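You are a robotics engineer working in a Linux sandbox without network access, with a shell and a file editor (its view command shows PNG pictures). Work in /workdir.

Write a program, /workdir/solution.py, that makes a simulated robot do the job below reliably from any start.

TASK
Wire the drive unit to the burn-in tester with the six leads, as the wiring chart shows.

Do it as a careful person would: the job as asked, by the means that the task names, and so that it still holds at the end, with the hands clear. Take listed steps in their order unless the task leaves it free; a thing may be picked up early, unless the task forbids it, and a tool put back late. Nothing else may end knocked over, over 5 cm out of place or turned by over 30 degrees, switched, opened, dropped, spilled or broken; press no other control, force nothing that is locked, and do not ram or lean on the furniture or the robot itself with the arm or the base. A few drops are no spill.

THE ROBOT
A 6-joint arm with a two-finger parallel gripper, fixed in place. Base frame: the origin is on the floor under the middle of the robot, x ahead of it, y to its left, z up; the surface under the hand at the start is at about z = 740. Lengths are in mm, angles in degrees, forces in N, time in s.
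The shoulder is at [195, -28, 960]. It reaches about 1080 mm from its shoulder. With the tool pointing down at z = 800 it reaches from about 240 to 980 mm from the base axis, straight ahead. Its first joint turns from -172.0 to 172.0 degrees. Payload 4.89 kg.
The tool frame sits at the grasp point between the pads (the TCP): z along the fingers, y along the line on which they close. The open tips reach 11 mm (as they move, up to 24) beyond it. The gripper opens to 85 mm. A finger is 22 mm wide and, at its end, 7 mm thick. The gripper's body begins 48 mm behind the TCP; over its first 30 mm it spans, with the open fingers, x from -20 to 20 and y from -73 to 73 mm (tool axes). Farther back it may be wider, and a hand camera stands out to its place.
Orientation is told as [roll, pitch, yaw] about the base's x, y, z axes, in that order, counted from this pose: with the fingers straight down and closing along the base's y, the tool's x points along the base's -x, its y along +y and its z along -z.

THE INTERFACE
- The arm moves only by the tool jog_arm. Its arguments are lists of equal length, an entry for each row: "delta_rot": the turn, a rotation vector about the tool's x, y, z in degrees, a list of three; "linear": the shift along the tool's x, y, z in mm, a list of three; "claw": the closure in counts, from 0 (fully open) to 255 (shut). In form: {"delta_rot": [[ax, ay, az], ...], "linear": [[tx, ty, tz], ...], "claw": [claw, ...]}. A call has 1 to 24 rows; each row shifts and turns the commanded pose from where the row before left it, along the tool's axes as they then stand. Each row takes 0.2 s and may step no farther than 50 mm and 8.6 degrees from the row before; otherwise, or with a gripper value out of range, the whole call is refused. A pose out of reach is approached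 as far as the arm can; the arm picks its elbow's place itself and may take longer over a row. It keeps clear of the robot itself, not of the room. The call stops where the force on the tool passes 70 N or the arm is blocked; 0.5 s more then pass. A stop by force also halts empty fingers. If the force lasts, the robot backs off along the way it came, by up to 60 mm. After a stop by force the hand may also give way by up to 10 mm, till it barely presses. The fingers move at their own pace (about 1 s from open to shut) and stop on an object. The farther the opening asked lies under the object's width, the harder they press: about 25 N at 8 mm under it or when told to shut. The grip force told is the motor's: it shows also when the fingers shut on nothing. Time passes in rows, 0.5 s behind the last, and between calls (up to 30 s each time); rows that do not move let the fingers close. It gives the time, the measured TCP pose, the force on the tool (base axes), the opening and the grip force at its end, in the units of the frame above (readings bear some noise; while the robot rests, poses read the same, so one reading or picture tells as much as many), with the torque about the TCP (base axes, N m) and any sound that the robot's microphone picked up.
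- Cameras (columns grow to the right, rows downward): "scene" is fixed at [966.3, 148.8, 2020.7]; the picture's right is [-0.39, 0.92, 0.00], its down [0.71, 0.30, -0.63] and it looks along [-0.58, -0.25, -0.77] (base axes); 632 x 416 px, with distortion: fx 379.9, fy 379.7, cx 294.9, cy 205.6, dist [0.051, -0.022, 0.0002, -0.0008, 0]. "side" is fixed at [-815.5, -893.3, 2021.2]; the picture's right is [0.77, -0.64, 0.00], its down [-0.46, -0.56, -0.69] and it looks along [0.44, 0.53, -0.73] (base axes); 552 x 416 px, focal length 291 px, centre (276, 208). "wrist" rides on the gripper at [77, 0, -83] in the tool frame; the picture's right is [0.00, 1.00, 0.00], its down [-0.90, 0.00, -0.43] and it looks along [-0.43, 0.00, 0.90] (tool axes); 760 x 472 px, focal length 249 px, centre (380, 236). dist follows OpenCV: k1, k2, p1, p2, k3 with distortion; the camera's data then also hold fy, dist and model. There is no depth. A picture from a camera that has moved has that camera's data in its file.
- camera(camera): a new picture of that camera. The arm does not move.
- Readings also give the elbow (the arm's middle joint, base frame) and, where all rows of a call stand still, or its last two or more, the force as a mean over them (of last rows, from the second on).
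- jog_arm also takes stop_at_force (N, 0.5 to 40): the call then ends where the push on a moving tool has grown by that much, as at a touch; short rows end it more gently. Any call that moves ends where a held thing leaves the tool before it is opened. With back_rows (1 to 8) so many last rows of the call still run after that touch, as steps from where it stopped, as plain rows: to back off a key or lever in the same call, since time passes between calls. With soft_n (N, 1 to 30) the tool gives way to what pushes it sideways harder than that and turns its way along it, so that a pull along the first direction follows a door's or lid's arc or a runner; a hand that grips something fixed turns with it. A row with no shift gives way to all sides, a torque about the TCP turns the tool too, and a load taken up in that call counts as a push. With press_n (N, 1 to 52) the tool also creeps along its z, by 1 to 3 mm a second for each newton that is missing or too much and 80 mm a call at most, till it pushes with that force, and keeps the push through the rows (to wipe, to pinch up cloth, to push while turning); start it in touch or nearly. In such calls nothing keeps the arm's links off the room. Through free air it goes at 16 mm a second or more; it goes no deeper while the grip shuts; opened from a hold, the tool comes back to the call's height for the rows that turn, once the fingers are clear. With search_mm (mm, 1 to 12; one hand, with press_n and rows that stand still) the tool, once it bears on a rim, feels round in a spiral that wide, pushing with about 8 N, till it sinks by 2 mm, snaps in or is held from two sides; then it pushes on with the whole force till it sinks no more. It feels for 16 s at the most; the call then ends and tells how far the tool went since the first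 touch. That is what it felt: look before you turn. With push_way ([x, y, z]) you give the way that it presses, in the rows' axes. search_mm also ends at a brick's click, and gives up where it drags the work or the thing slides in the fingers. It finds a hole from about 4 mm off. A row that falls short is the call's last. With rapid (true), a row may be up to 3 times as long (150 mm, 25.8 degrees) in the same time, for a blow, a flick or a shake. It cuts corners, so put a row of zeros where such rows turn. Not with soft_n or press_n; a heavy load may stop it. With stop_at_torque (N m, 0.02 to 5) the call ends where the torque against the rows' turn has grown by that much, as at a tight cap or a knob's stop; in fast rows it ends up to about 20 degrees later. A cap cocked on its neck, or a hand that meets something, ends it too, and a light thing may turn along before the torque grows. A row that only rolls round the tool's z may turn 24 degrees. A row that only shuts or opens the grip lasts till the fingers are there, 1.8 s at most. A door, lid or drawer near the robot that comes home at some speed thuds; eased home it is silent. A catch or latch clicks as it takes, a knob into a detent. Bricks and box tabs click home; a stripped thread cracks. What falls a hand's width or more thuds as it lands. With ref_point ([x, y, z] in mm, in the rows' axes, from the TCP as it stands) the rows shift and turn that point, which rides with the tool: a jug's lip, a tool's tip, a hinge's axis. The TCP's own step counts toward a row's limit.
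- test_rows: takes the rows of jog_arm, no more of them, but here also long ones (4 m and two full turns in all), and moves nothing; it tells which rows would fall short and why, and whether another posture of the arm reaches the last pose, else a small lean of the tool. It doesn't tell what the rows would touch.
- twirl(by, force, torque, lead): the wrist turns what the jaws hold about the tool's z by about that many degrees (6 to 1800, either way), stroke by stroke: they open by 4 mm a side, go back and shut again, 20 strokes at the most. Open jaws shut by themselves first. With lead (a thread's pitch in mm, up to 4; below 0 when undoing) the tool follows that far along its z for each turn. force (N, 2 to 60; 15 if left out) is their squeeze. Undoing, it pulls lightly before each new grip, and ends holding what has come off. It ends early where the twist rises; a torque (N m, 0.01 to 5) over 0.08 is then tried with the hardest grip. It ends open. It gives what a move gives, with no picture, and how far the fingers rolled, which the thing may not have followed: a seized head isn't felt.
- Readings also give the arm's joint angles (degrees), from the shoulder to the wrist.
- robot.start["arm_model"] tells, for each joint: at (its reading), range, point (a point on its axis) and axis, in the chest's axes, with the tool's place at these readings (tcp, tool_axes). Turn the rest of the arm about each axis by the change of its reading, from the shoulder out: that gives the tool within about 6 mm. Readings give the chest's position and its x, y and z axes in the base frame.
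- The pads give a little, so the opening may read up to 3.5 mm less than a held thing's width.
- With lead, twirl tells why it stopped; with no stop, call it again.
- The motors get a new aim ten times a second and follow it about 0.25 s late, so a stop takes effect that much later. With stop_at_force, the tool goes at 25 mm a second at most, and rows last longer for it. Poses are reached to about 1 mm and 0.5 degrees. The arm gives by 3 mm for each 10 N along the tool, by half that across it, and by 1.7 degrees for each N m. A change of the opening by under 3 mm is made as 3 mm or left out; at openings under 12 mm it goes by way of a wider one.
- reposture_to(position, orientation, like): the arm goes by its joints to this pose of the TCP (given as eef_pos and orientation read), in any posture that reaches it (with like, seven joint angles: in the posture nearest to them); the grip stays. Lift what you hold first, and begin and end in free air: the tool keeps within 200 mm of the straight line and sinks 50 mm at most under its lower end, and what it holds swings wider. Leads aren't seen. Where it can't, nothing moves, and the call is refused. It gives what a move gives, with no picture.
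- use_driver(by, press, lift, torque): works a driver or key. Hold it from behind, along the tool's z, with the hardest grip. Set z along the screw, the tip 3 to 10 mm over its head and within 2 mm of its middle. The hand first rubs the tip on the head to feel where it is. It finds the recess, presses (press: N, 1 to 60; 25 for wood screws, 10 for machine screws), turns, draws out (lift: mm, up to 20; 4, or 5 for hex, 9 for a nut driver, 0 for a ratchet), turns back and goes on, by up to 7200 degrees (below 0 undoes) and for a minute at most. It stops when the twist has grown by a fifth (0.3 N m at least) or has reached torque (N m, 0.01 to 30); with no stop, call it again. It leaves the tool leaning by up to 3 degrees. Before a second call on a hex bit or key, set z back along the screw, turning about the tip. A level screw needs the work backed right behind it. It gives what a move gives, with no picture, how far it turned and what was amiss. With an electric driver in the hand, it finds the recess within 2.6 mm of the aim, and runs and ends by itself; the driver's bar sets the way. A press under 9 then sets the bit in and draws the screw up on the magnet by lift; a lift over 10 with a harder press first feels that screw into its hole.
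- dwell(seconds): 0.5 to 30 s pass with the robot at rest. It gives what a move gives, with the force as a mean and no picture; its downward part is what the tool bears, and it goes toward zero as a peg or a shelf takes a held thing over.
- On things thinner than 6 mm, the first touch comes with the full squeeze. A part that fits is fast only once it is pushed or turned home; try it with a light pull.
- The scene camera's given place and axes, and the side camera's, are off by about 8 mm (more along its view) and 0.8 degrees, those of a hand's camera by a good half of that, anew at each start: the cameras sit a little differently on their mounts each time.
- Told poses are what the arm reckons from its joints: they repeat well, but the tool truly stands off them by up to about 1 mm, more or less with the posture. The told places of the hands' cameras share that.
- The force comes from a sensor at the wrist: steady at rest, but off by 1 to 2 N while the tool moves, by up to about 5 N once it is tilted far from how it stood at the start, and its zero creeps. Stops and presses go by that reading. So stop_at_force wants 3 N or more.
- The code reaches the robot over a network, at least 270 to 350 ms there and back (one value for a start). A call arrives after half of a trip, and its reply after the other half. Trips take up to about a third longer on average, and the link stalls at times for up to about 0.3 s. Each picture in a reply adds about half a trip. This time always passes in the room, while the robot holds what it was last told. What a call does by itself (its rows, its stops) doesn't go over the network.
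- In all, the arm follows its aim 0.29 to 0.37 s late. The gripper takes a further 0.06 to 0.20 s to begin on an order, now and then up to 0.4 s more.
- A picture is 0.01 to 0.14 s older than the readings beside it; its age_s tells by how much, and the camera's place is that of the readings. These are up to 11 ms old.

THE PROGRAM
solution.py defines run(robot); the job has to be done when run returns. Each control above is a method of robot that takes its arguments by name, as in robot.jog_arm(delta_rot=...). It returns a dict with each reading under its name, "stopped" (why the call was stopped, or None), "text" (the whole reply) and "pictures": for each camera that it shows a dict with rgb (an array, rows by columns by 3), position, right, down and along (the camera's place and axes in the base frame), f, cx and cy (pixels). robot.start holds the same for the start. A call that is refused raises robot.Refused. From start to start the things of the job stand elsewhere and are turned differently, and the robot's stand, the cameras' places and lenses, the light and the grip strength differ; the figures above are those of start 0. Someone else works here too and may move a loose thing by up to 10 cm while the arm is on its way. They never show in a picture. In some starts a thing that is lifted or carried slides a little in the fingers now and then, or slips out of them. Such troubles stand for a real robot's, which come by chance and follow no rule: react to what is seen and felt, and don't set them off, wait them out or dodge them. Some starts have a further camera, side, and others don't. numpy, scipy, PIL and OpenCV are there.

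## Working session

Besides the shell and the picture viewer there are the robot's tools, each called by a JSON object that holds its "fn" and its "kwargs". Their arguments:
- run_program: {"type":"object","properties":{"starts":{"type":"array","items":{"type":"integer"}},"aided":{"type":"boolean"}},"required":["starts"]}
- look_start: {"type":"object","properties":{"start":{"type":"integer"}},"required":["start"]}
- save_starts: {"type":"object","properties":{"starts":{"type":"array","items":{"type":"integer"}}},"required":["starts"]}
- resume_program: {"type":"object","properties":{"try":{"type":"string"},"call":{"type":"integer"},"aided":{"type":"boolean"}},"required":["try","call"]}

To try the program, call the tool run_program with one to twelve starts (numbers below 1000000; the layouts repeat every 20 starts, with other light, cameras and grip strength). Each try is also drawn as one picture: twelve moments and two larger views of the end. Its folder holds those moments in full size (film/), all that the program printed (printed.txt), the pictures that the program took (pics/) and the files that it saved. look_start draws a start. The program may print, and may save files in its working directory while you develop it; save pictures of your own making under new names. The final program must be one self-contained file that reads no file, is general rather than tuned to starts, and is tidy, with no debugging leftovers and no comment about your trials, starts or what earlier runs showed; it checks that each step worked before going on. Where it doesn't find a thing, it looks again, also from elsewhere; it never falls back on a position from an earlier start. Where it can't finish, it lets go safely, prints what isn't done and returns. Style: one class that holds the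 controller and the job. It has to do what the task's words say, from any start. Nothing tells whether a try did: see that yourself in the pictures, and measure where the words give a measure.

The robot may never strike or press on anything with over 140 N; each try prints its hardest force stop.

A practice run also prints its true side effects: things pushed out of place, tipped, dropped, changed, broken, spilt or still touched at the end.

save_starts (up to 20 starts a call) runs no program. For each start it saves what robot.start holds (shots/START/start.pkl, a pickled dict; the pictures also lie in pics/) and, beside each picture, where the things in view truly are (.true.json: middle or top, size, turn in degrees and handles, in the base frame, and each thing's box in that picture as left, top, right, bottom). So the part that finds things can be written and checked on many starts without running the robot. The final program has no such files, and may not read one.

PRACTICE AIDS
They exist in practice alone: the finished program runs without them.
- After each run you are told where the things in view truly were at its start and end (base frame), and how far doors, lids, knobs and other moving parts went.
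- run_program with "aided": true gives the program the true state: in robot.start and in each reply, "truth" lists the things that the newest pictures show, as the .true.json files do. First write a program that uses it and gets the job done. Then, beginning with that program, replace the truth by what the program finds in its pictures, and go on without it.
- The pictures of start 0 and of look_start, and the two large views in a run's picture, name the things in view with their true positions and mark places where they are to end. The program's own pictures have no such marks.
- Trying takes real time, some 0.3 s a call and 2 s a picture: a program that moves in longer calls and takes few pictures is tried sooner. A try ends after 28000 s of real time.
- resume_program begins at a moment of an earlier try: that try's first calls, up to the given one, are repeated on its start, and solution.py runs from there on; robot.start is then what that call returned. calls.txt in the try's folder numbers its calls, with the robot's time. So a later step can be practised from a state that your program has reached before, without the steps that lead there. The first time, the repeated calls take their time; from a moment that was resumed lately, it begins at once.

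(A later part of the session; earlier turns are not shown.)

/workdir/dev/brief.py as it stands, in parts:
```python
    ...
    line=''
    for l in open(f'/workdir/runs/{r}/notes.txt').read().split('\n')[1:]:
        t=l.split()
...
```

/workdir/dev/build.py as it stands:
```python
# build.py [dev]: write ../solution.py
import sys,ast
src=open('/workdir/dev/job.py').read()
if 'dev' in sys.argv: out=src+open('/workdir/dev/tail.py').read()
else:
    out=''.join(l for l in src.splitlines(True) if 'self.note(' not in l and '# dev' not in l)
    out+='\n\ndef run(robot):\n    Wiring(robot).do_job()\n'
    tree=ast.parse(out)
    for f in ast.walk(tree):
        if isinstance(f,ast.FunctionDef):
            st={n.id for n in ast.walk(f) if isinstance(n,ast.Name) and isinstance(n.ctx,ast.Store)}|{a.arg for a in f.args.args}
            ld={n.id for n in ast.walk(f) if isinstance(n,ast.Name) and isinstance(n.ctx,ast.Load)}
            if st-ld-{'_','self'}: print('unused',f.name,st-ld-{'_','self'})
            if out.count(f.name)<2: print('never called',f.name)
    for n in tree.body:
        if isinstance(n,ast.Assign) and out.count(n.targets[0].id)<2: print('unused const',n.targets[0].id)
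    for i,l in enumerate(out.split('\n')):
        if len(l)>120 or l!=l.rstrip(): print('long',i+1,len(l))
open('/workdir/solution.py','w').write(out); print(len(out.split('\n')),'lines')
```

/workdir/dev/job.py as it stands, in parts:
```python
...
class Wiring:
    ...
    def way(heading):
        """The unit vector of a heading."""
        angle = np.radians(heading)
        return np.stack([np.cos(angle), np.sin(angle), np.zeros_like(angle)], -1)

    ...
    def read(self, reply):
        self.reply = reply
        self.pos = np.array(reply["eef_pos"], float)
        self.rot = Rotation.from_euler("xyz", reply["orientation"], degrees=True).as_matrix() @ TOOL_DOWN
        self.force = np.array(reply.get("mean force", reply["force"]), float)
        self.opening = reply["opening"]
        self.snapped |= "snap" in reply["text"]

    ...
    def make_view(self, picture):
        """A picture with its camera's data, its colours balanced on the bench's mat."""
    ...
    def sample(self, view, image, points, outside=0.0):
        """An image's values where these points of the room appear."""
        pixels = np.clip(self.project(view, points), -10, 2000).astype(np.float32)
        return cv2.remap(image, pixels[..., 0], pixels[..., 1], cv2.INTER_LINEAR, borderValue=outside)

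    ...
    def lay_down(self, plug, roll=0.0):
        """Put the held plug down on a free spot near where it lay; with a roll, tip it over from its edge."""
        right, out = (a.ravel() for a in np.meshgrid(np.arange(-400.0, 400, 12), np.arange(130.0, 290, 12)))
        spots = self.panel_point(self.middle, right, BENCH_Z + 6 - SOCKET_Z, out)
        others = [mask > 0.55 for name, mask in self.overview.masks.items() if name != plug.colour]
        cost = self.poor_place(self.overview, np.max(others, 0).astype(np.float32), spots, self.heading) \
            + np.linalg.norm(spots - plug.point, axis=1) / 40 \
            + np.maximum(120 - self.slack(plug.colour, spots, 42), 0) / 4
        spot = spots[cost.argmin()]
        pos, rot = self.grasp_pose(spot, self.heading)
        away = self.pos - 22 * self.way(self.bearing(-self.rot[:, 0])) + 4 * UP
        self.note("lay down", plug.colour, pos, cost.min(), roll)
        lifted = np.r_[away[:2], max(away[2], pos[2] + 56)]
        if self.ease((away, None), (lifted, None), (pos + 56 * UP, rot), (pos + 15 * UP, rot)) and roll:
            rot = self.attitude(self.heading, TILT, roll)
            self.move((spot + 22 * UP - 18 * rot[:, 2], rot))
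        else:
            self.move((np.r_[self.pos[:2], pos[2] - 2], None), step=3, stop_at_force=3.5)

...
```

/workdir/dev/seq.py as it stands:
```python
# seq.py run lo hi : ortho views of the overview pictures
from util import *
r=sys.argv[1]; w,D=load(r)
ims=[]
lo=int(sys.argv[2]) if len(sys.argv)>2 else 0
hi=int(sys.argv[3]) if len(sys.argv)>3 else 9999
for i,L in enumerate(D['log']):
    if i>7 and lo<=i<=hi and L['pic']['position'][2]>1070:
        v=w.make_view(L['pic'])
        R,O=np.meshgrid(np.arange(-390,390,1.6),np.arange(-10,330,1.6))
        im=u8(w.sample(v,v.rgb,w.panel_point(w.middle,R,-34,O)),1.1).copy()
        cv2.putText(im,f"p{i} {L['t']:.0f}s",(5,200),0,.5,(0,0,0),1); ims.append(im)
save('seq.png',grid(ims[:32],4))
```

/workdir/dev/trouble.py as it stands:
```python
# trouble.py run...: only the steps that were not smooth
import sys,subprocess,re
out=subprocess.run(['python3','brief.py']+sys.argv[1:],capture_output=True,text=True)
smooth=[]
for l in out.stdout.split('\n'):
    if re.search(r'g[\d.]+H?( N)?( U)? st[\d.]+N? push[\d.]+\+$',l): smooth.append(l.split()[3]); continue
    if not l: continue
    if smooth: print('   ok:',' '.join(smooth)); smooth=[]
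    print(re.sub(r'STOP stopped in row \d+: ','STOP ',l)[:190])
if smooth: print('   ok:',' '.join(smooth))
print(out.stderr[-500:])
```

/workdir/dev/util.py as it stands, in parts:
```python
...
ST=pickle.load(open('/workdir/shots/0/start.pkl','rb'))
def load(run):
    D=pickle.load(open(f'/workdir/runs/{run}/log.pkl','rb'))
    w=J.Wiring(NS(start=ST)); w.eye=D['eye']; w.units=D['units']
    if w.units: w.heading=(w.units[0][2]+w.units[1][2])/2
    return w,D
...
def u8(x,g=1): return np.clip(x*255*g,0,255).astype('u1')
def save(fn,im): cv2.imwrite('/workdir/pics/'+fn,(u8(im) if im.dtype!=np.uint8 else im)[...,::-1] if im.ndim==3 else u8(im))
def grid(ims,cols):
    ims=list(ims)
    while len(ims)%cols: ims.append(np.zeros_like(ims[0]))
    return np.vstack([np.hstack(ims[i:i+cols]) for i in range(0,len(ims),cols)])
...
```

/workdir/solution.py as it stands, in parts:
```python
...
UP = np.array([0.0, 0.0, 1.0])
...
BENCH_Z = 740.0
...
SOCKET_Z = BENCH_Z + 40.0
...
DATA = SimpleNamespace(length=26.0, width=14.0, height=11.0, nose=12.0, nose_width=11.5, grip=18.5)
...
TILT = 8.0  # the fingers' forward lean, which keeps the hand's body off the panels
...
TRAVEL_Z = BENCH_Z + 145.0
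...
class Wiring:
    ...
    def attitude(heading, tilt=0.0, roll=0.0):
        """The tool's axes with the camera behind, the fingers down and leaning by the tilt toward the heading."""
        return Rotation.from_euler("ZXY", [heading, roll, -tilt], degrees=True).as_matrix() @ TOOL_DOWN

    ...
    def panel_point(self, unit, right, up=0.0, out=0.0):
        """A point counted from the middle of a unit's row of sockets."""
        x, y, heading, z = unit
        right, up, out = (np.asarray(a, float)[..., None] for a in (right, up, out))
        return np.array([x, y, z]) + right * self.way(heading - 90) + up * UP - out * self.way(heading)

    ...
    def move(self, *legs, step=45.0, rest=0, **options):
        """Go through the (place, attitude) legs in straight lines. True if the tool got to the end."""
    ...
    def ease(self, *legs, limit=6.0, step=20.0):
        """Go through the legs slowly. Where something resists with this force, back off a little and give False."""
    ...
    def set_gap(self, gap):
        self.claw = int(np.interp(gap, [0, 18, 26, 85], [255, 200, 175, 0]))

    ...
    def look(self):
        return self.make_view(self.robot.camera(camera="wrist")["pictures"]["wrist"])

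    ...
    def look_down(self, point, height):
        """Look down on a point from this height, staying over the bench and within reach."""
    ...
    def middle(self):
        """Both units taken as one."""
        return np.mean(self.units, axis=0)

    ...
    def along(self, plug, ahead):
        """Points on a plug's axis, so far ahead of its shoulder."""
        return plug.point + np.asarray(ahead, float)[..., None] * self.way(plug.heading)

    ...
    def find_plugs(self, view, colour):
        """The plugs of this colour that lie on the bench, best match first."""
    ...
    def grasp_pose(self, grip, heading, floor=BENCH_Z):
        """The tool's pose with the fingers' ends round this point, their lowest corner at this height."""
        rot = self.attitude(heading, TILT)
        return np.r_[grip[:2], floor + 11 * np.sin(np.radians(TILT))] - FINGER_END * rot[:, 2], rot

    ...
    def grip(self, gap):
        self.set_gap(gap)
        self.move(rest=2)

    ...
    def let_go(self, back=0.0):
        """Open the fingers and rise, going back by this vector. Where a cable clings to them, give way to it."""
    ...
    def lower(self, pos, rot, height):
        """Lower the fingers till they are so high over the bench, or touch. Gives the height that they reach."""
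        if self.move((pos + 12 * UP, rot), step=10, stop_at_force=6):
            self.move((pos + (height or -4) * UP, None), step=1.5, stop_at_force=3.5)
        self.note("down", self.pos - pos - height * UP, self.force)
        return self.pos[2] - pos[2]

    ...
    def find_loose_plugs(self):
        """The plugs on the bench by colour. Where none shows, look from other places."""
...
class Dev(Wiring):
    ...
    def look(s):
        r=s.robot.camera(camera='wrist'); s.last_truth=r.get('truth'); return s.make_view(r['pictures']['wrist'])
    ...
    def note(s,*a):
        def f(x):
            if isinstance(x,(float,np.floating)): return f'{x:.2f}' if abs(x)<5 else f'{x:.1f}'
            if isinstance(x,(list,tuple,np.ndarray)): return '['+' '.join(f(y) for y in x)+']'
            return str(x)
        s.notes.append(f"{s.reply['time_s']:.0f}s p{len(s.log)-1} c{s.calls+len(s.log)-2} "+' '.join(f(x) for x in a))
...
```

View /workdir/runs/024_start909/film.png

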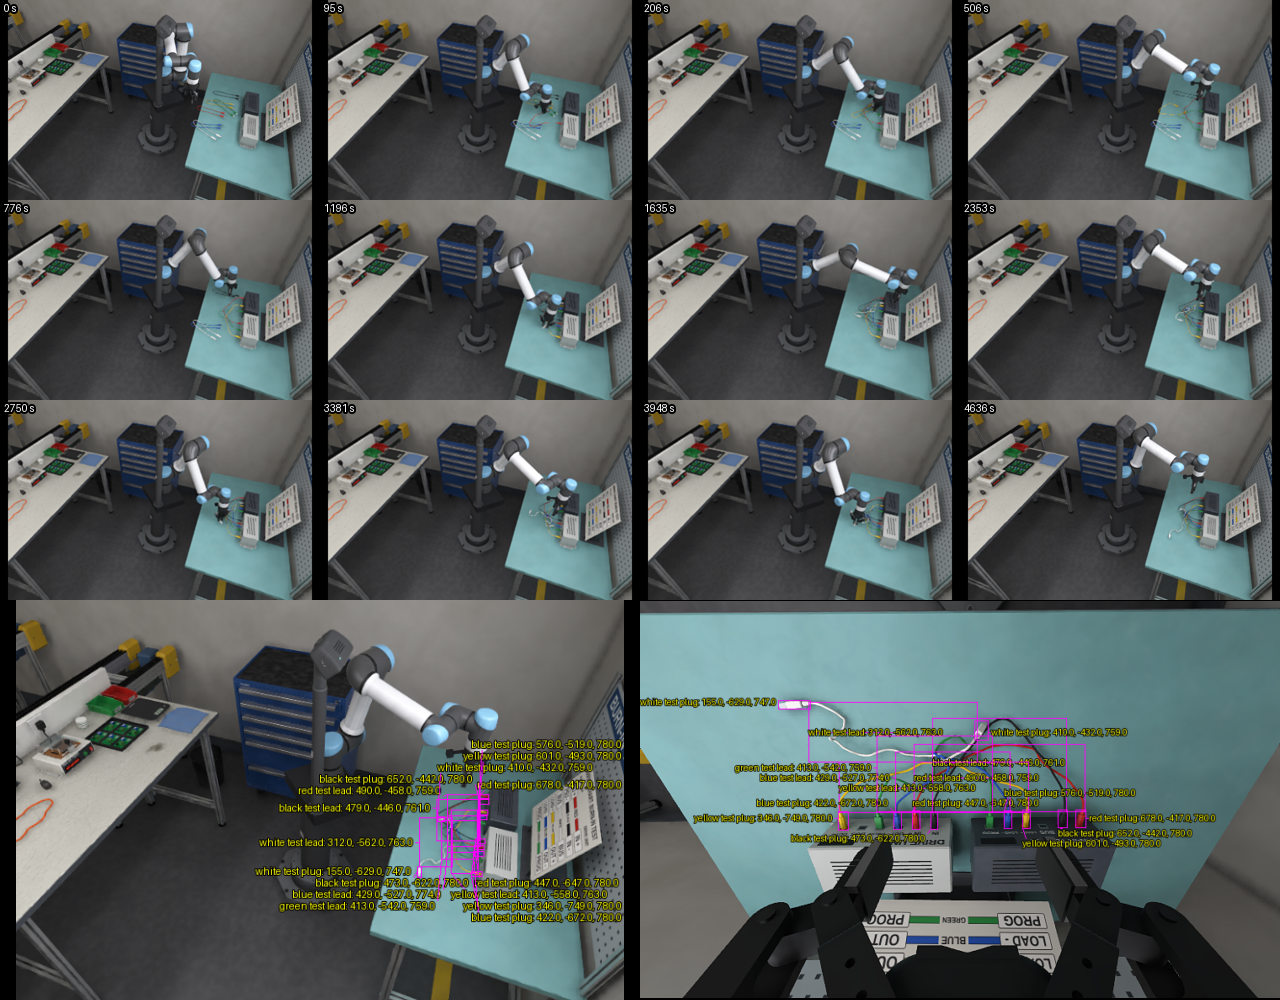

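```bash
cd /workdir/dev; python3 trouble.py 024_start932 | cut -c1-200; python3 trouble.py 024_start909 | cut -c1-170
```

```text
== 024_start932
   ok: green1 green0
136s p22 c70 red1 h20 s0.82/0.90 g12.2 U st12.2 push2.6- SEARCH7.4- rock7.7- rock18.4+
   ok: red0 blue0
299s p40 c145 blue1 h-47 s0.80/0.88 bl110/110 DRAW 1.73 PINCH 3.10 drawn 3.10
343s p46 c166 blue1 h-66 s0.83/0.89 pre(0.83,7,-0.8) g12.2 U st12.2 push9.2- rock9.4- rock9.4- rock9.6- rock9.7- WIGGLE [True True] 0.00 [blue1 gap 7.5] HOMEblue1:6.8
   ok: yellow1
510s p64 c242 yellow0 h72 s0.83/0.89 bl83/83 DRAW 12.8 PINCH 3.10 SNAG[65 -39 -0 2 1 -0] drawn SHORT 3.10
554s p70 c263 yellow0 h73 s0.85/0.89 bl112/112 DRAW 19.4 dn2.4 PINCH 3.10 drawn 3.10
596s p76 c284 yellow0 h79 s0.85/0.89 bl112/112 DRAW 5.3 PINCH 3.10 SNAG[32 -20 -0 4 -0 0] drawn SHORT 3.10
637s p82 c305 yellow0 h74 s0.86/0.89 bl114/114 DRAW 13.1 PINCH 3.10 drawn 3.10
683s p88 c326 yellow0 h75 s0.86/0.91 bl79/79 DRAW 7.3 PINCH 3.10 drawn 3.10
   ok: yellow0 black1 black0
886s p112 c419 white0 h-67 s0.85/0.91 dn4.3 g14.0 LAY
933s p118 c441 white0 h-48 s0.86/0.91 bl8/8 dn4.1 g14.0 LAY
981s p124 c463 white0 h-43 s0.84/0.91 DRAW 4.66 PINCH 2.80 drawn 2.80
1034s p130 c485 white0 h-24 s0.83/0.87 g14.3H st14.0 push3.4- SEARCH6.8- rock7.2- rock7.0- rock7.3- rock7.3- WIGGLE [True True] 0.07 [white0 gap 10.2] HOMEwhite0:9.4 [white0 gap 10.2]
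1150s p139 c531 white1 h-105 s0.84/0.91 DRAW 1.69 PINCH 2.40 drawn 2.40 [white0 gap 9.8]
   ok: white1
1244s p151 c576 white0 h34 s0.82/0.68 bl137/126 DRAW 17.0 PINCH 2.80 SNAG[37 63 -0 4 3 -0] drawn SHORT 2.80 HOMEgreen0:1.50
1316s p158 c609 white0 h78 s0.87/0.89 g14.0H U st14.0 push5.5- rock5.9- rock12.0+

== 024_start909
   ok: red1 red0 green1
192s p28 c93 green0 h-43 s0.74/0.89 NOFIT DRAW 3.42 PINCH 3.20 drawn 3.20
   ok: green0
288s p40 c139 yellow1 h57 s0.60/0.68/0.66 bl252/252 DRAW 11.0 PINCH 2.70 drawn 2.70
333s p46 c160 yellow0 h73 s0.57/0.59 bl86/86 DRAW 9.9 PINCH 2.70 drawn 2.70
375s p52 c181 yellow0 h77 s0.74/0.80 bl164/164 DRAW 26.1 dn3.7 PINCH 3.20 drawn 2.70
424s p58 c203 yellow0 h51 s0.67/0.72 bl220/203 DRAW 4.18 PINCH 11.6
460s p64 c221 yellow0 h50 s0.67/0.73 bl203/186 DRAW 5.2 PINCH 3.50 drawn 3.20
   ok: yellow0
560s p76 c267 yellow1 h47 s0.66/0.72 bl222/195 DRAW 3.48 PINCH 3.20 drawn 3.20
609s p82 c289 yellow1 h-37 s0.86/0.89 bl132/132 DRAW 1.48 PINCH 3.50 SNAG[4 -17 0 -0 0 0] drawn SHORT 3.20
651s p88 c310 yellow1 h-31 s0.85/0.89 bl113/113 DRAW 1.92 PINCH 3.20 drawn 3.20
   ok: yellow1
757s p100 c355 black1 h-10 s0.00/0.68/0.66 bl50/50 DRAW 1.27 PINCH 3.50 drawn 3.50
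801s p106 c376 black1 h3 s0.64/ DRAW 1.12 PINCH 3.50 drawn 3.50
   ok: black1 black0 blue0
995s p130 c469 blue1 h-36 s0.54/0.68 bl190/139 DRAW 2.80 PINCH 3.20 drawn 3.20
   ok: blue1 white0
1148s p148 c538 white1 h-112 s0.72/0.83 pre(0.69,6,-1.5) g17.6
1185s p154 c555 white1 h-112 s0.74/0.81 g17.6
1220s p160 c572 white1 h-113 s0.78/0.81 DRAW 23.1 dn2.3 PINCH 2.40 drawn 2.40
1265s p166 c593 white1 h-89 s0.77/0.82 g17.6
1298s p172 c610 white1 h-88 s0.77/0.82 DRAW 10.0 dn4.2 PINCH 3.20 drawn 3.20
1340s p178 c631 white1 h-47 s0.83/0.87 g10.8 LAY
1384s p184 c653 white1 h-40 s0.77/0.79 DRAW 1.12 PINCH 3.50 drawn 3.50
1426s p190 c674 white1 h-77 s0.77/0.77 pre(0.73,6,-0.1) g11.1 LAY
1472s p196 c696 white1 h-26 s0.77/0.79 DRAW 1.12 PINCH 2.70 drawn 2.70
1513s p202 c717 white1 h-54 s0.75/0.77 pre(0.74,6,0.8) g11.1 LAY
1559s p208 c739 white1 h-12 s0.78/0.80 DRAW 1.12 PINCH 2.70 drawn 2.70
1599s p214 c760 white1 h-44 s0.74/0.78 pre(0.73,6,1.2) g11.1 LAY
1643s p220 c782 white1 h-10 s0.75/0.77 DRAW 1.43 dn3.9 PINCH 3.20 drawn 3.20
1685s p226 c803 white1 h-27 s0.75/0.78 pre(0.77,6,0.2) g11.1 LAY
1728s p232 c825 white1 h-22 s0.77/0.82 DRAW 1.12 PINCH 2.70 drawn 2.70
1770s p238 c846 white1 h-59 s0.74/0.77 pre(0.73,6,-0.7) g11.1 LAY
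1814s p244 c868 white1 h-26 s0.75/0.79 DRAW 1.12 PINCH 2.70 drawn 2.70
1856s p250 c889 white1 h-43 s0.75/0.79 pre(0.74,6,0.9) g10.8 LAY
1899s p256 c911 white1 h21 s0.73/0.77 DRAW 2.45 PINCH 2.70 drawn 2.70
1942s p262 c932 white1 h-28 s0.75/0.77 pre(0.76,6,0.3) g11.1 LAY HOMEwhite0:0.93
2007s p269 c965 white1 h-14 s0.74/0.76 DRAW 1.12 dn1.7 PINCH 3.20 drawn 2.70
2049s p275 c986 white1 h-55 s0.74/0.75 g10.8 LAY
2096s p281 c1008 white1 h-14 s0.74/0.86 DRAW 1.28 PINCH 3.20 drawn 3.20
2138s p287 c1029 white1 h-37 s0.74/0.76 pre(0.75,6,0.8) g11.1 LAY
2185s p293 c1051 white1 h-9 s0.74/0.78 DRAW 1.12 PINCH 2.70 drawn 2.70
2226s p299 c1072 white1 h-27 s0.76/0.78 pre(0.76,6,0.3) g10.8 LAY
2272s p305 c1094 white1 h-14 s0.73/0.75 DRAW 2.89 PINCH 2.40 drawn 2.40
2313s p311 c1115 white1 h-17 s0.74/0.76 pre(0.76,6,0.6) g10.8 LAY
2356s p317 c1137 white1 h-6 s0.72/0.76 DRAW 16.4 PINCH 2.70 drawn 2.70
2397s p323 c1158 white1 h-6 s0.75/0.76 pre(0.74,6,0.8) g11.1 LAY
2442s p329 c1180 white1 h7 s0.75/0.78 DRAW 18.3 PINCH 2.70 drawn 2.70
2487s p335 c1201 white1 h-16 s0.75/0.77 pre(0.75,6,-0.0) g11.1 LAY
2531s p341 c1223 white1 h2 s0.75/0.76 DRAW 22.7 dn4.1 PINCH 2.40 drawn 2.40
2573s p347 c1244 white1 h19 s0.61/0.64 bl36/0 g10.8H LAY
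2615s p353 c1266 white1 h-1 s0.77/0.84 DRAW 1.65 PINCH 2.70 drawn 2.70
2657s p359 c1287 white1 h16 s0.74/0.80 pre(0.81,6,0.5) g11.1H LAY
2700s p365 c1309 white1 h-3 s0.78/0.84 DRAW 16.1 PINCH 2.70 drawn 2.70
2744s p371 c1330 white1 h-50 s0.75/0.78 pre(0.74,6,0.7) g10.8 LAY
2789s p377 c1352 white1 h-21 s0.74/0.77 DRAW 4.01 PINCH 2.70 drawn 2.70
2833s p383 c1373 white1 h118 s0.77/0.78 pre(0.70,8,-0.5) dn8.0 g10.8H LAY
2878s p389 c1395 white1 h-12 s0.74/0.84 DRAW 5.6 dn4.4 PINCH 0.00
2911s p395 c1413 white1 h-23 s0.74/0.76 g10.8H LAY
2955s p401 c1435 white1 h-9 s0.76/0.85 DRAW 17.9 PINCH 3.20 drawn 3.20
2999s p407 c1456 white1 h-24 s0.75/0.78 pre(0.76,6,0.4) g11.1H LAY
3042s p413 c1478 white1 h-9 s0.74/0.83 DRAW 14.5 dn3.3 PINCH 3.50 drawn 3.20
3092s p419 c1500 white0 h48 s0.68/0.56 bl17/0 pre(0.51,9,-2.5) g15.9H LAY SNAG[-14 -22 -1 -1 -2 -1]
3139s p425 c1522 white0 h40 s0.00/ DRAW 13.0 PINCH 2.70 drawn 2.70
3179s p431 c1543 white0 h-124 s0.49/ DRAW 25.3 dn10.2 PINCH 2.40 SNAG[13 -44 5 4 -2 0] drawn SHORT 2.40
3220s p437 c1564 white0 h-125 s0.48/ DRAW 73.4 dn8.0 PINCH 0.00
3255s p443 c1582 white0 h58 s0.00/ DRAW 20.6 PINCH 2.70 drawn 2.70
3314s p449 c1605 white1 h32 s0.48/0.56 bl307/234 pre(0.71,-2,-0.4) g11.9H LAY SNAG[4 -3 1 2 -3 2] [green1 gap 3.00] HOMEgreen1:1.60
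3378s p457 c1638 white1 h23 s0.51/0.55 DRAW 30.0 PINCH 0.00
3414s p463 c1656 white1 h29 s0.47/0.56 bl363/279 g11.1H LAY SNAG[25 -3 -1 2 -1 -1] [green1 gap 2.50] HOMEgreen1:1.35
3482s p471 c1691 white0 h100 s0.81/0.82 DRAW 17.2 PINCH 2.70 drawn 2.70
3526s p477 c1712 white1 h-46 s0.00/0.73 bl120/120 pre(0.61,8,0.2) g11.1H LAY SNAG[25 -46 -0 1 -2 -1] [green1 gap 2.25] HOMEgreen1:0.85
3596s p485 c1747 white1 h8 s0.49/0.71 DRAW 6.2 PINCH 2.70 drawn 2.70 HOMEred0:0.85
3663s p492 c1779 white1 h-32 s0.69/0.71 g11.1H LAY
3707s p498 c1801 white1 h-32 s0.78/0.88 DRAW 1.12 PINCH 2.70 drawn 2.70
3751s p504 c1822 white1 h-65 s0.74/0.77 pre(0.71,6,0.5) g10.8 LAY
3798s p510 c1844 white1 h-56 s0.74/0.76 DRAW 1.12 PINCH 3.20 drawn 2.70
3843s p516 c1865 white1 h-84 s0.72/0.75 pre(0.69,6,0.6) g10.8 LAY
3891s p522 c1887 white1 h-73 s0.72/0.76 DRAW 1.12 PINCH 3.20 drawn 3.20
3936s p528 c1908 white1 h-100 s0.73/0.78 pre(0.68,6,0.6) g11.1 LAY
3983s p534 c1930 white1 h-74 s0.74/0.76 DRAW 1.12 PINCH 2.70 drawn 2.70
4025s p540 c1951 white1 h-109 s0.73/0.78 g11.1 LAY
4074s p546 c1973 white1 h-61 s0.72/0.77 DRAW 1.28 PINCH 2.70 drawn 2.70
4118s p552 c1994 white1 h-96 s0.75/0.77 pre(0.69,6,-0.6) g10.8 LAY
4164s p558 c2016 white1 h-78 s0.74/0.76 DRAW 3.77 dn1.4 PINCH 3.20 drawn 3.20
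4217s p564 c2038 white0 h-116 s0.72/0.77 pre(0.70,6,-0.0) g10.8 LAY
4266s p570 c2060 white0 h-78 s0.72/0.77 DRAW 1.12 PINCH 2.70 drawn 2.70
4313s p576 c2081 white0 h-114 s0.71/0.76 g11.1 LAY
4362s p582 c2103 white1 h-75 s0.71/0.76 DRAW 1.12 PINCH 3.20 drawn 3.20
4406s p588 c2124 white0 h-86 s0.72/0.76 pre(0.70,6,1.3) g11.1 LAY
4454s p594 c2146 white1 h-77 s0.73/0.76 DRAW 1.12 PINCH 3.20 drawn 3.20
4498s p600 c2167 white1 h-81 s0.73/0.76 pre(0.68,6,0.3) g10.8 LAY
4544s p606 c2189 white1 h-68 s0.69/0.76 DRAW 1.12 PINCH 3.20 drawn 2.70
4591s p612 c2210 white1 h-92 s0.65/0.77 g11.1 LAY
```

```bash
cd /workdir/dev; cat > t21.py <<'E'
# t21.py run colour lo hi: close ortho crops of the plug at each work step
from util import *
import re
r=sys.argv[1]; w,D=load(r); lo,hi=int(sys.argv[3]),int(sys.argv[4])
notes=open(f'/workdir/runs/{r}/notes.txt').read().split('\n')
ims=[]
for k,l in enumerate(notes):
    m=re.match(r'\S+ p(\d+) c\d+ plug \['+sys.argv[2]+r' .*\[\[\w+ \[(\S+) (\S+) (\S+)\] (\S+) (\S+)\]',l)
    if not m or not lo<=int(m[1])<=hi: continue
    i=int(m[1]); p=np.array([float(m[j]) for j in (2,3,4)]); h=float(m[5])
    nxt=''
    for l2 in notes[k+1:]:
        if ' plug ' in l2: break
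        if ' lay down' in l2: nxt+=' roll'+l2.split()[-1]
        if ' draw ' in l2: nxt+=' draw'
        if ' grip ' in l2: nxt+=' g'+l2.split()[4]
    v=w.make_view(D['log'][i]['pic'])
    R,A=np.meshgrid(np.arange(-45,45,.4),np.arange(25,-95,-.4))
    im=u8(w.sample(v,v.rgb,p+A[...,None]*w.way(h)+R[...,None]*w.way(h-90))).copy()
    cv2.putText(im,f"p{i} {m[6]} h{h+45:.0f}",(3,14),0,.5,(0,0,0),1); cv2.putText(im,nxt,(3,290),0,.5,(0,0,0),1); ims.append(im)
save('t1.png',grid(ims[:32],8))
E
python3 t21.py 024_start909 white 140 345; python3 seq.py 024_start909 140 250
```

```text
(no output)
```

View /workdir/pics/t1.png

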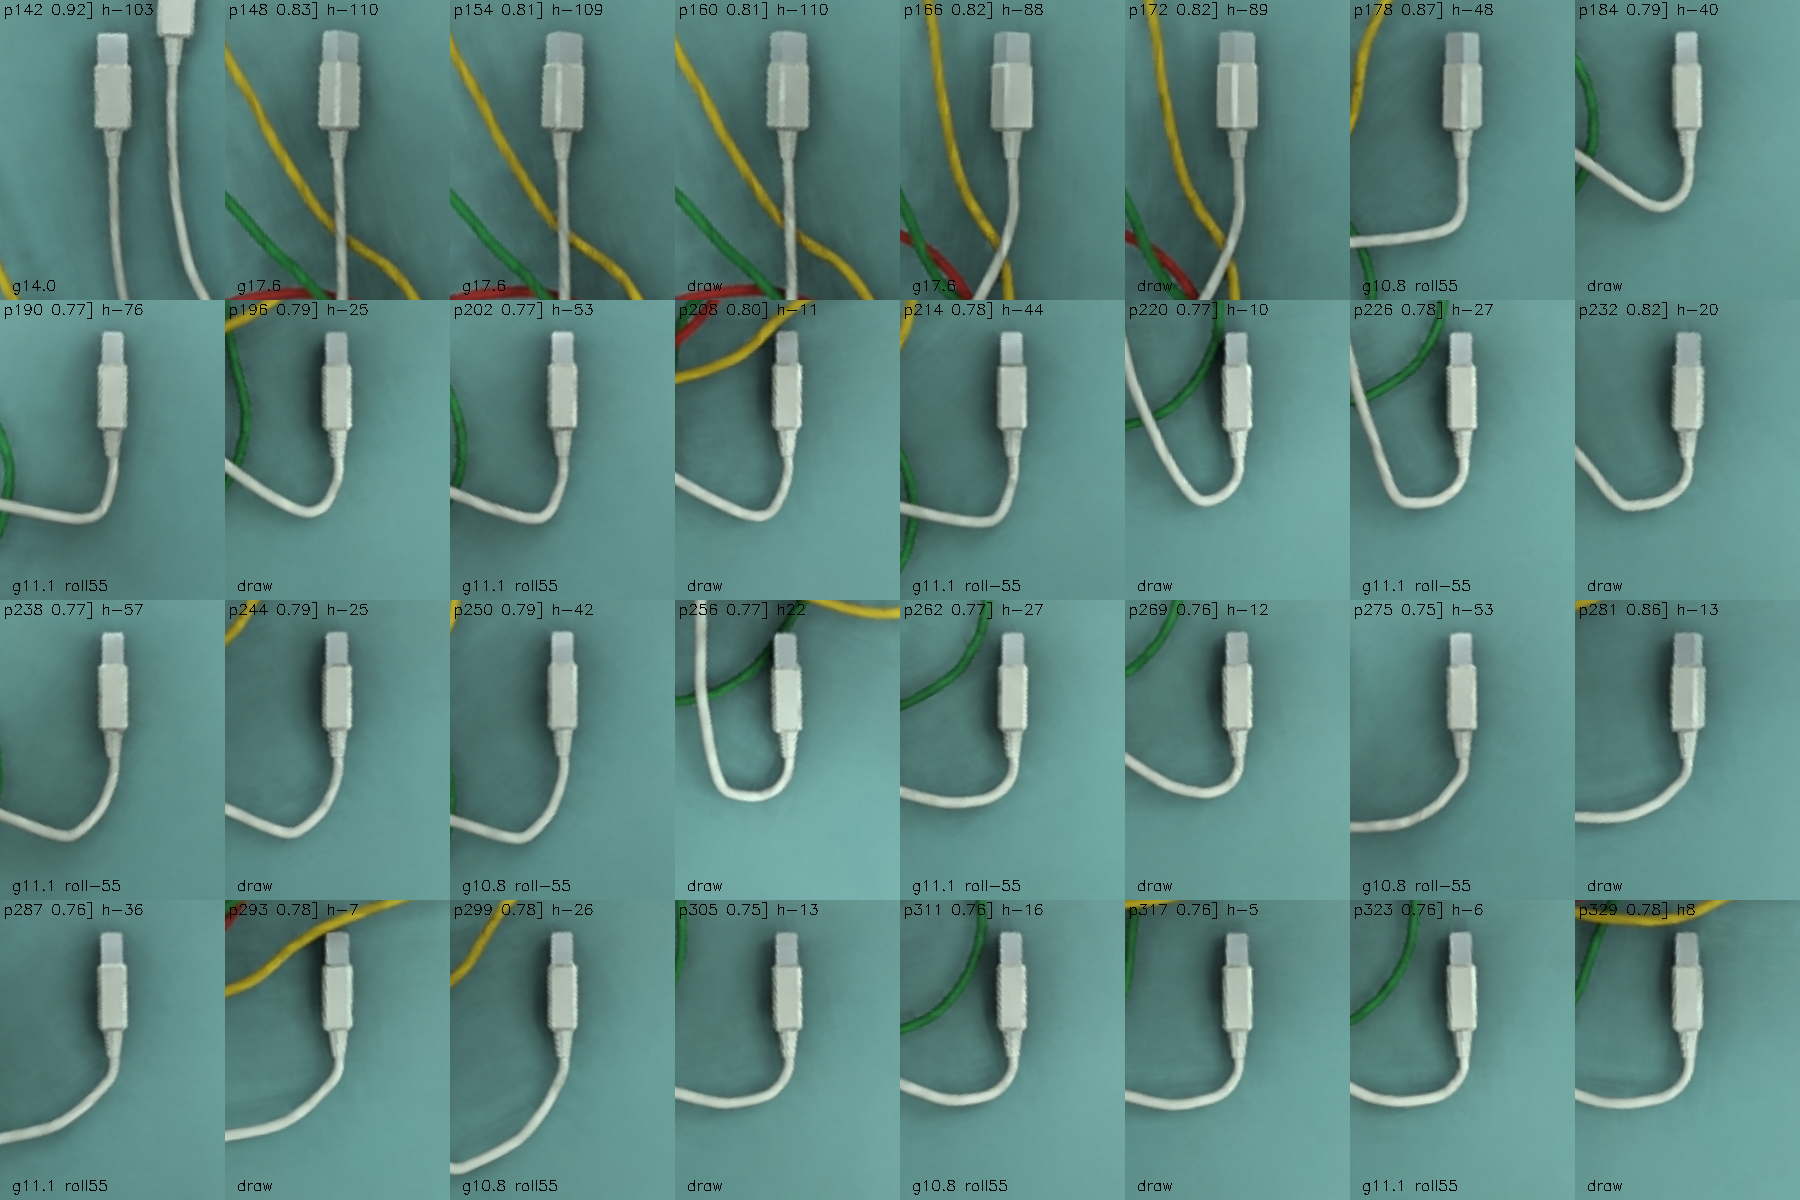

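View /workdir/pics/seq.png

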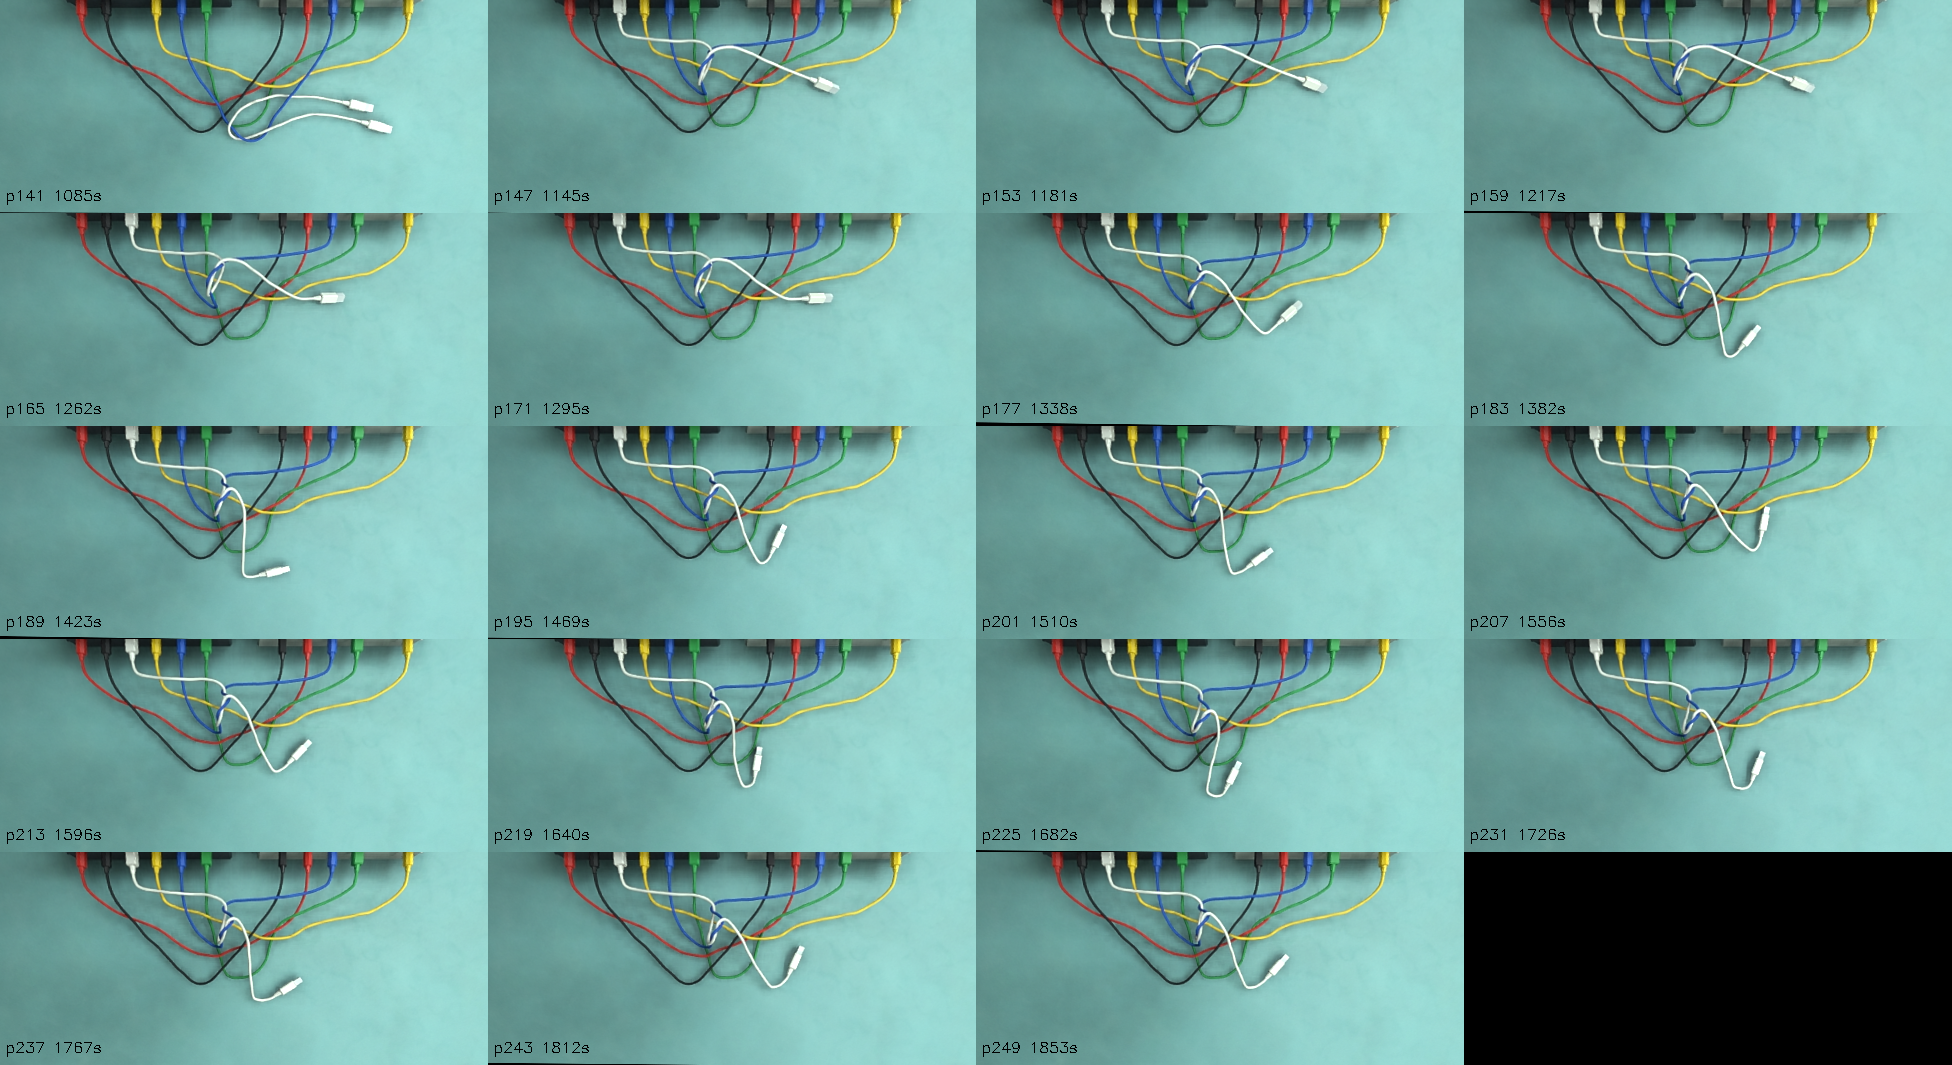

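```bash
cd /workdir/dev; sed -n 636,660p ../runs/024_start909/calls.txt | tr '\n' ';'; python3 - <<'E'
from util import *
w,D=load('024_start909'); print(repr(w.eye),repr(np.array(w.units)),D['plan'],D['log'][183]['seated'],D['log'][183]['call'],D['log'][183]['t'])
t=json.load(open('/workdir/shots/909/pics/000_wrist.true.json'))
print([x for x in t['things'] if 'white' in x['name']])
E
ls *.py | tr '\n' ' '
```

```text
636 1351.3 s jog_arm;637 1351.6 s camera;638 1353.8 s jog_arm;639 1356.9 s jog_arm;640 1359.7 s jog_arm;641 1362.4 s jog_arm;642 1364.8 s jog_arm;643 1366.3 s jog_arm;644 1368.5 s jog_arm;645 1372.6 s jog_arm;646 1375.5 s jog_arm;647 1375.9 s camera;648 1378.7 s jog_arm;649 1379.0 s camera;650 1381.5 s jog_arm;651 1381.8 s camera;652 1384.3 s jog_arm;653 1384.6 s camera;654 1387.2 s jog_arm;655 1387.5 s camera;656 1391.7 s jog_arm;657 1394.0 s jog_arm;658 1397.0 s jog_arm;659 1398.7 s jog_arm;660 1400.5 s jog_arm;array([-2.98, -0.08, -5.16,  0.29, -0.24,  0.27]) array([[ 617.39, -484.84,  -45.15,  780.13],
       [ 411.95, -689.84,  -45.13,  779.89]]) {'red': (0, 1), 'yellow': (3, 5), 'green': (5, 3), 'blue': (4, 2), 'black': (1, 0), 'white': (2, 4)} {('blue', 0), ('yellow', 0), ('red', 0), ('red', 1), ('black', 1), ('white', 0), ('blue', 1), ('black', 0), ('green', 1), ('yellow', 1), ('green', 0)} 652 1381.5
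[{'name': 'white test lead', 'centre': [157.0, -528.0, 744.0], 'corners': [[121.0, -445.0, 740.0], [163.0, -633.0, 745.0], [215.0, -630.0, 745.0], [148.0, -434.0, 741.0]], 'top_z': 747.0, 'box': [311, 223, 409, 267]}, {'name': 'white test plug', 'centre': [226.0, -656.0, 745.0], 'size': [14.0, 11.0, 38.0], 'yaw': -157.0, 'tilt': 90, 'foot_top_z': [740.0, 751.0], 'box': [295, 265, 317, 277]}, {'name': 'white test plug', 'centre': [174.0, -659.0, 745.0], 'size': [14.0, 11.0, 38.0], 'yaw': -156.0, 'tilt': 90, 'foot_top_z': [740.0, 751.0], 'box': [290, 243, 312, 256]}]
ba0.py brief.py build.py e1.py e2.py e3.py e4.py e5.py e6.py ends.py exp.py geo.py hand.py hand2.py job.py job_010.py job_012.py job_013.py job_015.py job_016.py job_017.py job_018.py job_019.py job_pre.py lib0.py mont.py seq.py show.py t1.py t2.py t20.py t21.py t3.py t4.py t5.py t6.py t7.py t8.py tail.py trouble.py util.py 
```

```bash
cd /workdir/dev; cat > mkexp.py <<'E'
# mkexp.py run picindex expfile : solution.py that restores the state of that run and calls experiment(w)
from util import *
w,D=load(sys.argv[1]); L=D['log'][int(sys.argv[2])]
import subprocess; subprocess.run(['python3','build.py','dev'])
s=open('/workdir/solution.py').read()
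s=s[:s.rindex('def run(robot)')]+open(sys.argv[3]).read()+f'''
def run(robot):
    st=dict(robot.start); st['arm_model']={ST['arm_model']!r}; robot.start=st
    w=Dev(robot)
    w.eye=np.array({w.eye.tolist()}); w.units=list(np.array({np.array(w.units).tolist()})); w.heading=w.middle[2]
    w.edge=float(w.middle[:2]@w.way(w.heading)[:2]-352); w.plan={D['plan']!r}; w.seated={L['seated']!r}
    w.note('resumed')
    try:
        experiment(w); print(len(w.seated),'seated')
    except Exception: traceback.print_exc()
    finally:
        open('notes.txt','w').write('\\n'.join(w.notes)+'\\n')
        pickle.dump(dict(log=w.log,eye=w.eye,units=w.units,plan=w.plan),open('log.pkl','wb'))
'''
open('/workdir/solution.py','w').write(s); print('call',L['call'],'t',L['t'])
E
cat > x1.py <<'E'
def see(w):
    w.loose=w.find_loose_plugs(); plug=w.loose['white'][0]
    view=w.look_down(plug.point,225)
    near=w.find_plugs(view,'white'); w.note("plug", plug, 1, near)
    return view,(near or [plug])[0]
def grab(w,plug):
    kind=DATA; w.set_gap(22)
    pos,rot=w.grasp_pose(w.along(plug,-kind.grip),plug.heading)
    w.move((np.r_[pos[:2],TRAVEL_Z],rot),(pos+25*UP,rot)); w.lower(pos,rot,0); w.grip(0); w.note('grip',w.opening)
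def put(w,right,out,turn,roll,over=0):
    spot=w.panel_point(w.middle,right,BENCH_Z+6-SOCKET_Z,out); h=w.heading+turn
    pos,rot=w.grasp_pose(spot,h)
    w.note('lay down',right,out,turn,over,f'{roll}/{over}')
    w.ease((w.pos+56*UP,None),(pos+56*UP,rot),(pos+15*UP,rot))
    if over:
        r=w.attitude(h,TILT,over); r0=w.attitude(h,TILT,0)
        w.move((spot+110*UP-18*r0[:,2],r0),(spot+110*UP-18*r[:,2],r)); w.look()
        r=w.attitude(h,TILT,roll); w.move((spot+110*UP-18*r[:,2],r))
    if roll:
        rot=w.attitude(h,TILT,roll); w.move((spot+22*UP-18*rot[:,2],rot)); w.move((spot-18*rot[:,2],rot),step=2,stop_at_force=4)
        w.note('low',(w.pos+18*w.rot[:,2]-spot))
    else: w.move((np.r_[w.pos[:2],pos[2]-2],None),step=3,stop_at_force=3.5)
    w.look(); w.grip(22); w.look(); w.let_go()
def experiment(w):
    for a in ((130,215,-135,50),(130,215,-135,-50),(170,130,-100,0),(170,130,-100,50),(170,130,-100,-50),(-170,200,110,0),(-170,200,110,50),(-170,200,110,-50),(40,230,-160,50,100),(40,230,-160,-50,-100)):
        view,plug=see(w); grab(w,plug); put(w,*a)
    see(w)
E
python3 mkexp.py 024_start909 183 x1.py
```

```text
1168 lines
call 652 t 1381.5
```

{"fn": "resume_program", "kwargs": {"try": "024_start909", "call": 650}}

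```text
start 909: the program ran to its end; ended at 1801 s after 196 calls; force stops 2, the hardest at 70 N; side effects: none; picture: runs/025_start909/film.png
truly, at the start (base frame, mm): red test lead middle [315.0, -382.0, 742.0]; red test plug middle [421.0, -473.0, 746.0], turned -140.0 degrees; red test plug middle [387.0, -502.0, 746.0], turned -140.0 degrees; black test lead middle [580.0, -266.0, 742.0]; black test plug middle [692.0, -349.0, 746.0], turned -135.0 degrees; black test plug middle [661.0, -380.0, 746.0], turned -135.0 degrees; white test lead middle [157.0, -528.0, 744.0]; white test plug middle [226.0, -656.0, 745.0], turned -157.0 degrees; white test plug middle [174.0, -659.0, 745.0], turned -156.0 degrees; yellow test lead middle [445.0, -339.0, 744.0]; yellow test plug middle [561.0, -413.0, 746.0], turned -133.0 degrees; yellow test plug middle [530.0, -452.0, 746.0], turned -139.0 degrees; blue test lead middle [178.0, -513.0, 744.0]; blue test plug middle [311.0, -569.0, 746.0], turned -117.0 degrees; blue test plug middle [284.0, -594.0, 746.0], turned -119.0 degrees; green test lead middle [474.0, -384.0, 744.0]
truly, at the end (base frame, mm): red test lead middle [485.0, -466.0, 759.0]; red test plug middle [678.0, -417.0, 780.0], turned -135.0 degrees; red test plug middle [447.0, -647.0, 780.0], turned -135.0 degrees; black test lead middle [477.0, -448.0, 760.0]; black test plug middle [473.0, -622.0, 780.0], turned -135.0 degrees; white test lead middle [467.0, -488.0, 779.0]; white test plug middle [626.0, -467.0, 780.0], turned -133.0 degrees; white test plug middle [315.0, -444.0, 750.0], turned -117.0 degrees; yellow test lead middle [414.0, -557.0, 764.0]; yellow test plug middle [602.0, -493.0, 780.0],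 turned -135.0 degrees; yellow test plug middle [346.0, -749.0, 780.0], turned -135.0 degrees; blue test lead middle [461.0, -520.0, 777.0]; blue test plug middle [576.0, -518.0, 780.0], turned -135.0 degrees; blue test plug middle [422.0, -672.0, 780.0], turned -136.0 degrees; green test lead middle [417.0, -525.0, 758.0]; green test plug middle [550.0, -543.0, 780.0], turned -135.0 degrees
11 seated
```

```bash
cd /workdir/dev; cut -c1-200 ../runs/025_start909/notes.txt; python3 t21.py 025_start909 white 0 345; python3 seq.py 025_start909 0 250
```

```text
1382s p-1 c-1 resumed
1386s p1 c3 plug [white [335.6 -512.6 745.5] -85.0 0.76] 1 [[white [336.5 -511.7 745.5] -85.0 0.79]]
1394s p1 c6 down [0.21 0.28 0.10] [-0.50 -0.50 1.50]
1396s p1 c7 grip 11.1
1396s p1 c7 lay down 130 215 -135 0 50/0
1410s p1 c12 low [0.49 0.90 8.2]
1429s p5 c22 plug [white [280.8 -552.9 745.5] -133.0 0.74] 1 [[white [283.1 -550.9 745.5] -132.0 0.78]]
1438s p5 c25 down [-0.11 0.63 0.30] [-0.20 0.40 1.50]
1440s p5 c26 grip 11.1
1440s p5 c26 lay down 130 215 -135 0 -50/0
1453s p5 c31 low [0.54 -0.33 7.7]
1472s p9 c41 plug [white [268.9 -521.7 745.5] -153.0 0.73] 1 [[white [271.5 -520.2 745.5] -153.0 0.76]]
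1481s p9 c44 down [-0.06 0.27 0.40] [0.50 0.40 1.50]
1483s p9 c45 grip 11.1
1483s p9 c45 lay down 170 130 -100 0 0/0
1514s p13 c59 plug [white [302.4 -619.5 745.5] -120.0 0.72] 1 [[white [304.9 -615.9 745.5] -119.0 0.78]]
1523s p13 c62 down [0.12 0.24 0.50] [-0.80 0.10 1.70]
1525s p13 c63 grip 11.1
1525s p13 c63 lay down 170 130 -100 0 50/0
1537s p13 c68 low [0.42 0.46 8.1]
1555s p17 c78 plug [white [314.0 -633.6 745.5] -113.0 0.75] 1 [[white [315.2 -629.3 745.5] -114.0 0.80]]
1564s p17 c81 down [-0.18 -0.08 0.30] [-0.40 0.10 1.50]
1566s p17 c82 grip 11.1
1566s p17 c82 lay down 170 130 -100 0 -50/0
1576s p17 c86 STOP stopped in row 6: the force on the tool passed its limit at 70 N (the readings are from after the stop); the commanded pose is now the measured one [-4.23 1.68 9.5] [-1.90 3.60 2.50
1579s p17 c87 low [-3.28 1.61 27.5]
1580s p18 c89 STOP stopped in row 1: the force on the tool passed its limit at 70 N (the readings are from after the stop); the commanded pose is now the measured one [0.50 -0.40 -2.70] [-3.23 7.5 9.6
1595s p21 c97 plug [white [295.5 -599.9 745.5] -124.0 0.72] 1 [[white [297.7 -597.2 745.5] -124.0 0.79]]
1604s p21 c100 down [0.01 -0.04 0.40] [-0.20 0.90 1.20]
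1606s p21 c101 grip 10.8
1606s p21 c101 lay down -170 200 110 0 0/0
1619s p21 c103 snag None [-62.2 -83.7 0.70] [-0.20 0.70 0.40]
1638s p23 c112 STOP None [-31.9 86.0 -105.5] [-0.40 1.10 0.30]
1641s p24 c114 STOP None [-18.0 6.4 14.4] [-0.30 0.60 0.60]
1641s p25 c115 plug [white [386.4 -395.1 745.5] 117.0 0.76] 1 [[white [386.4 -395.1 745.5] 117.0 0.76]]
1643s p25 c116 STOP None [10.8 -13.8 96.0] [0.00 0.50 0.80]
1647s p25 c117 down [3.47 -8.3 65.8] [-0.50 0.80 1.00]
1649s p25 c118 grip 0.00
1649s p25 c118 lay down -170 200 110 0 50/0
1653s p25 c120 snag None [-92.9 -93.6 65.9] [-0.90 0.50 0.60]
1655s p25 c122 STOP None [-106.0 -88.3 107.2] [-0.10 1.20 -0.20]
1657s p25 c123 low [-96.7 -93.7 121.9]
1667s p27 c130 STOP None [-49.8 97.0 -76.2] [0.40 0.80 0.00]
1669s p28 c132 STOP None [-36.9 18.6 44.0] [0.10 1.00 0.90]
1669s p29 c133 plug [white [387.5 -396.1 745.5] 117.0 0.76] 1 [[white [387.1 -395.7 745.5] 118.0 0.78]]
1672s p29 c134 STOP None [-1.85 -3.55 104.6] [-0.10 0.90 0.60]
1677s p29 c135 down [-2.35 -1.95 31.6] [-0.40 0.50 0.00]
1679s p29 c136 grip 0.00
1679s p29 c136 lay down -170 200 110 0 -50/0
1683s p29 c138 snag None [-98.2 -87.7 32.0] [-0.60 1.20 0.40]
1686s p29 c140 STOP None [-85.4 -92.8 72.2] [-0.10 0.20 0.10]
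1687s p29 c141 low [-97.6 -84.3 84.7]
1697s p31 c148 STOP None [-52.6 106.9 -106.9] [-0.20 0.80 0.50]
1699s p32 c150 STOP None [-38.3 27.6 13.1] [-0.70 0.20 0.20]
1699s p33 c151 plug [white [387.1 -395.7 745.5] 118.0 0.78] 1 [[white [387.1 -395.9 745.5] 118.0 0.79]]
1709s p33 c154 down [-0.62 0.21 2.90] [-1.10 0.90 1.10]
1711s p33 c155 grip 17.6
1711s p33 c155 lay down 40 230 -160 100 50/100
1725s p33 c159 STOP stopped in row 15: the arm was blocked (forearm on something outside); the commanded pose is now the measured one [-1.01 -3.30 22.2] [-0.80 -0.10 1.20]
1732s p34 c163 low [0.12 -0.53 10.6]
1751s p38 c173 plug [white [304.5 -453.4 745.5] -190.0 0.72] 1 [[white [306.8 -453.3 745.5] -190.0 0.79]]
1761s p38 c176 down [0.05 -0.52 0.40] [-0.30 0.70 0.90]
1763s p38 c177 grip 11.1
1763s p38 c177 lay down 40 230 -160 -100 -50/-100
1781s p39 c185 low [0.05 -0.13 7.3]
1801s p43 c195 plug [white [303.9 -443.6 745.5] -195.0 0.71] 1 [[white [306.5 -444.2 745.5] -195.0 0.77]]
```

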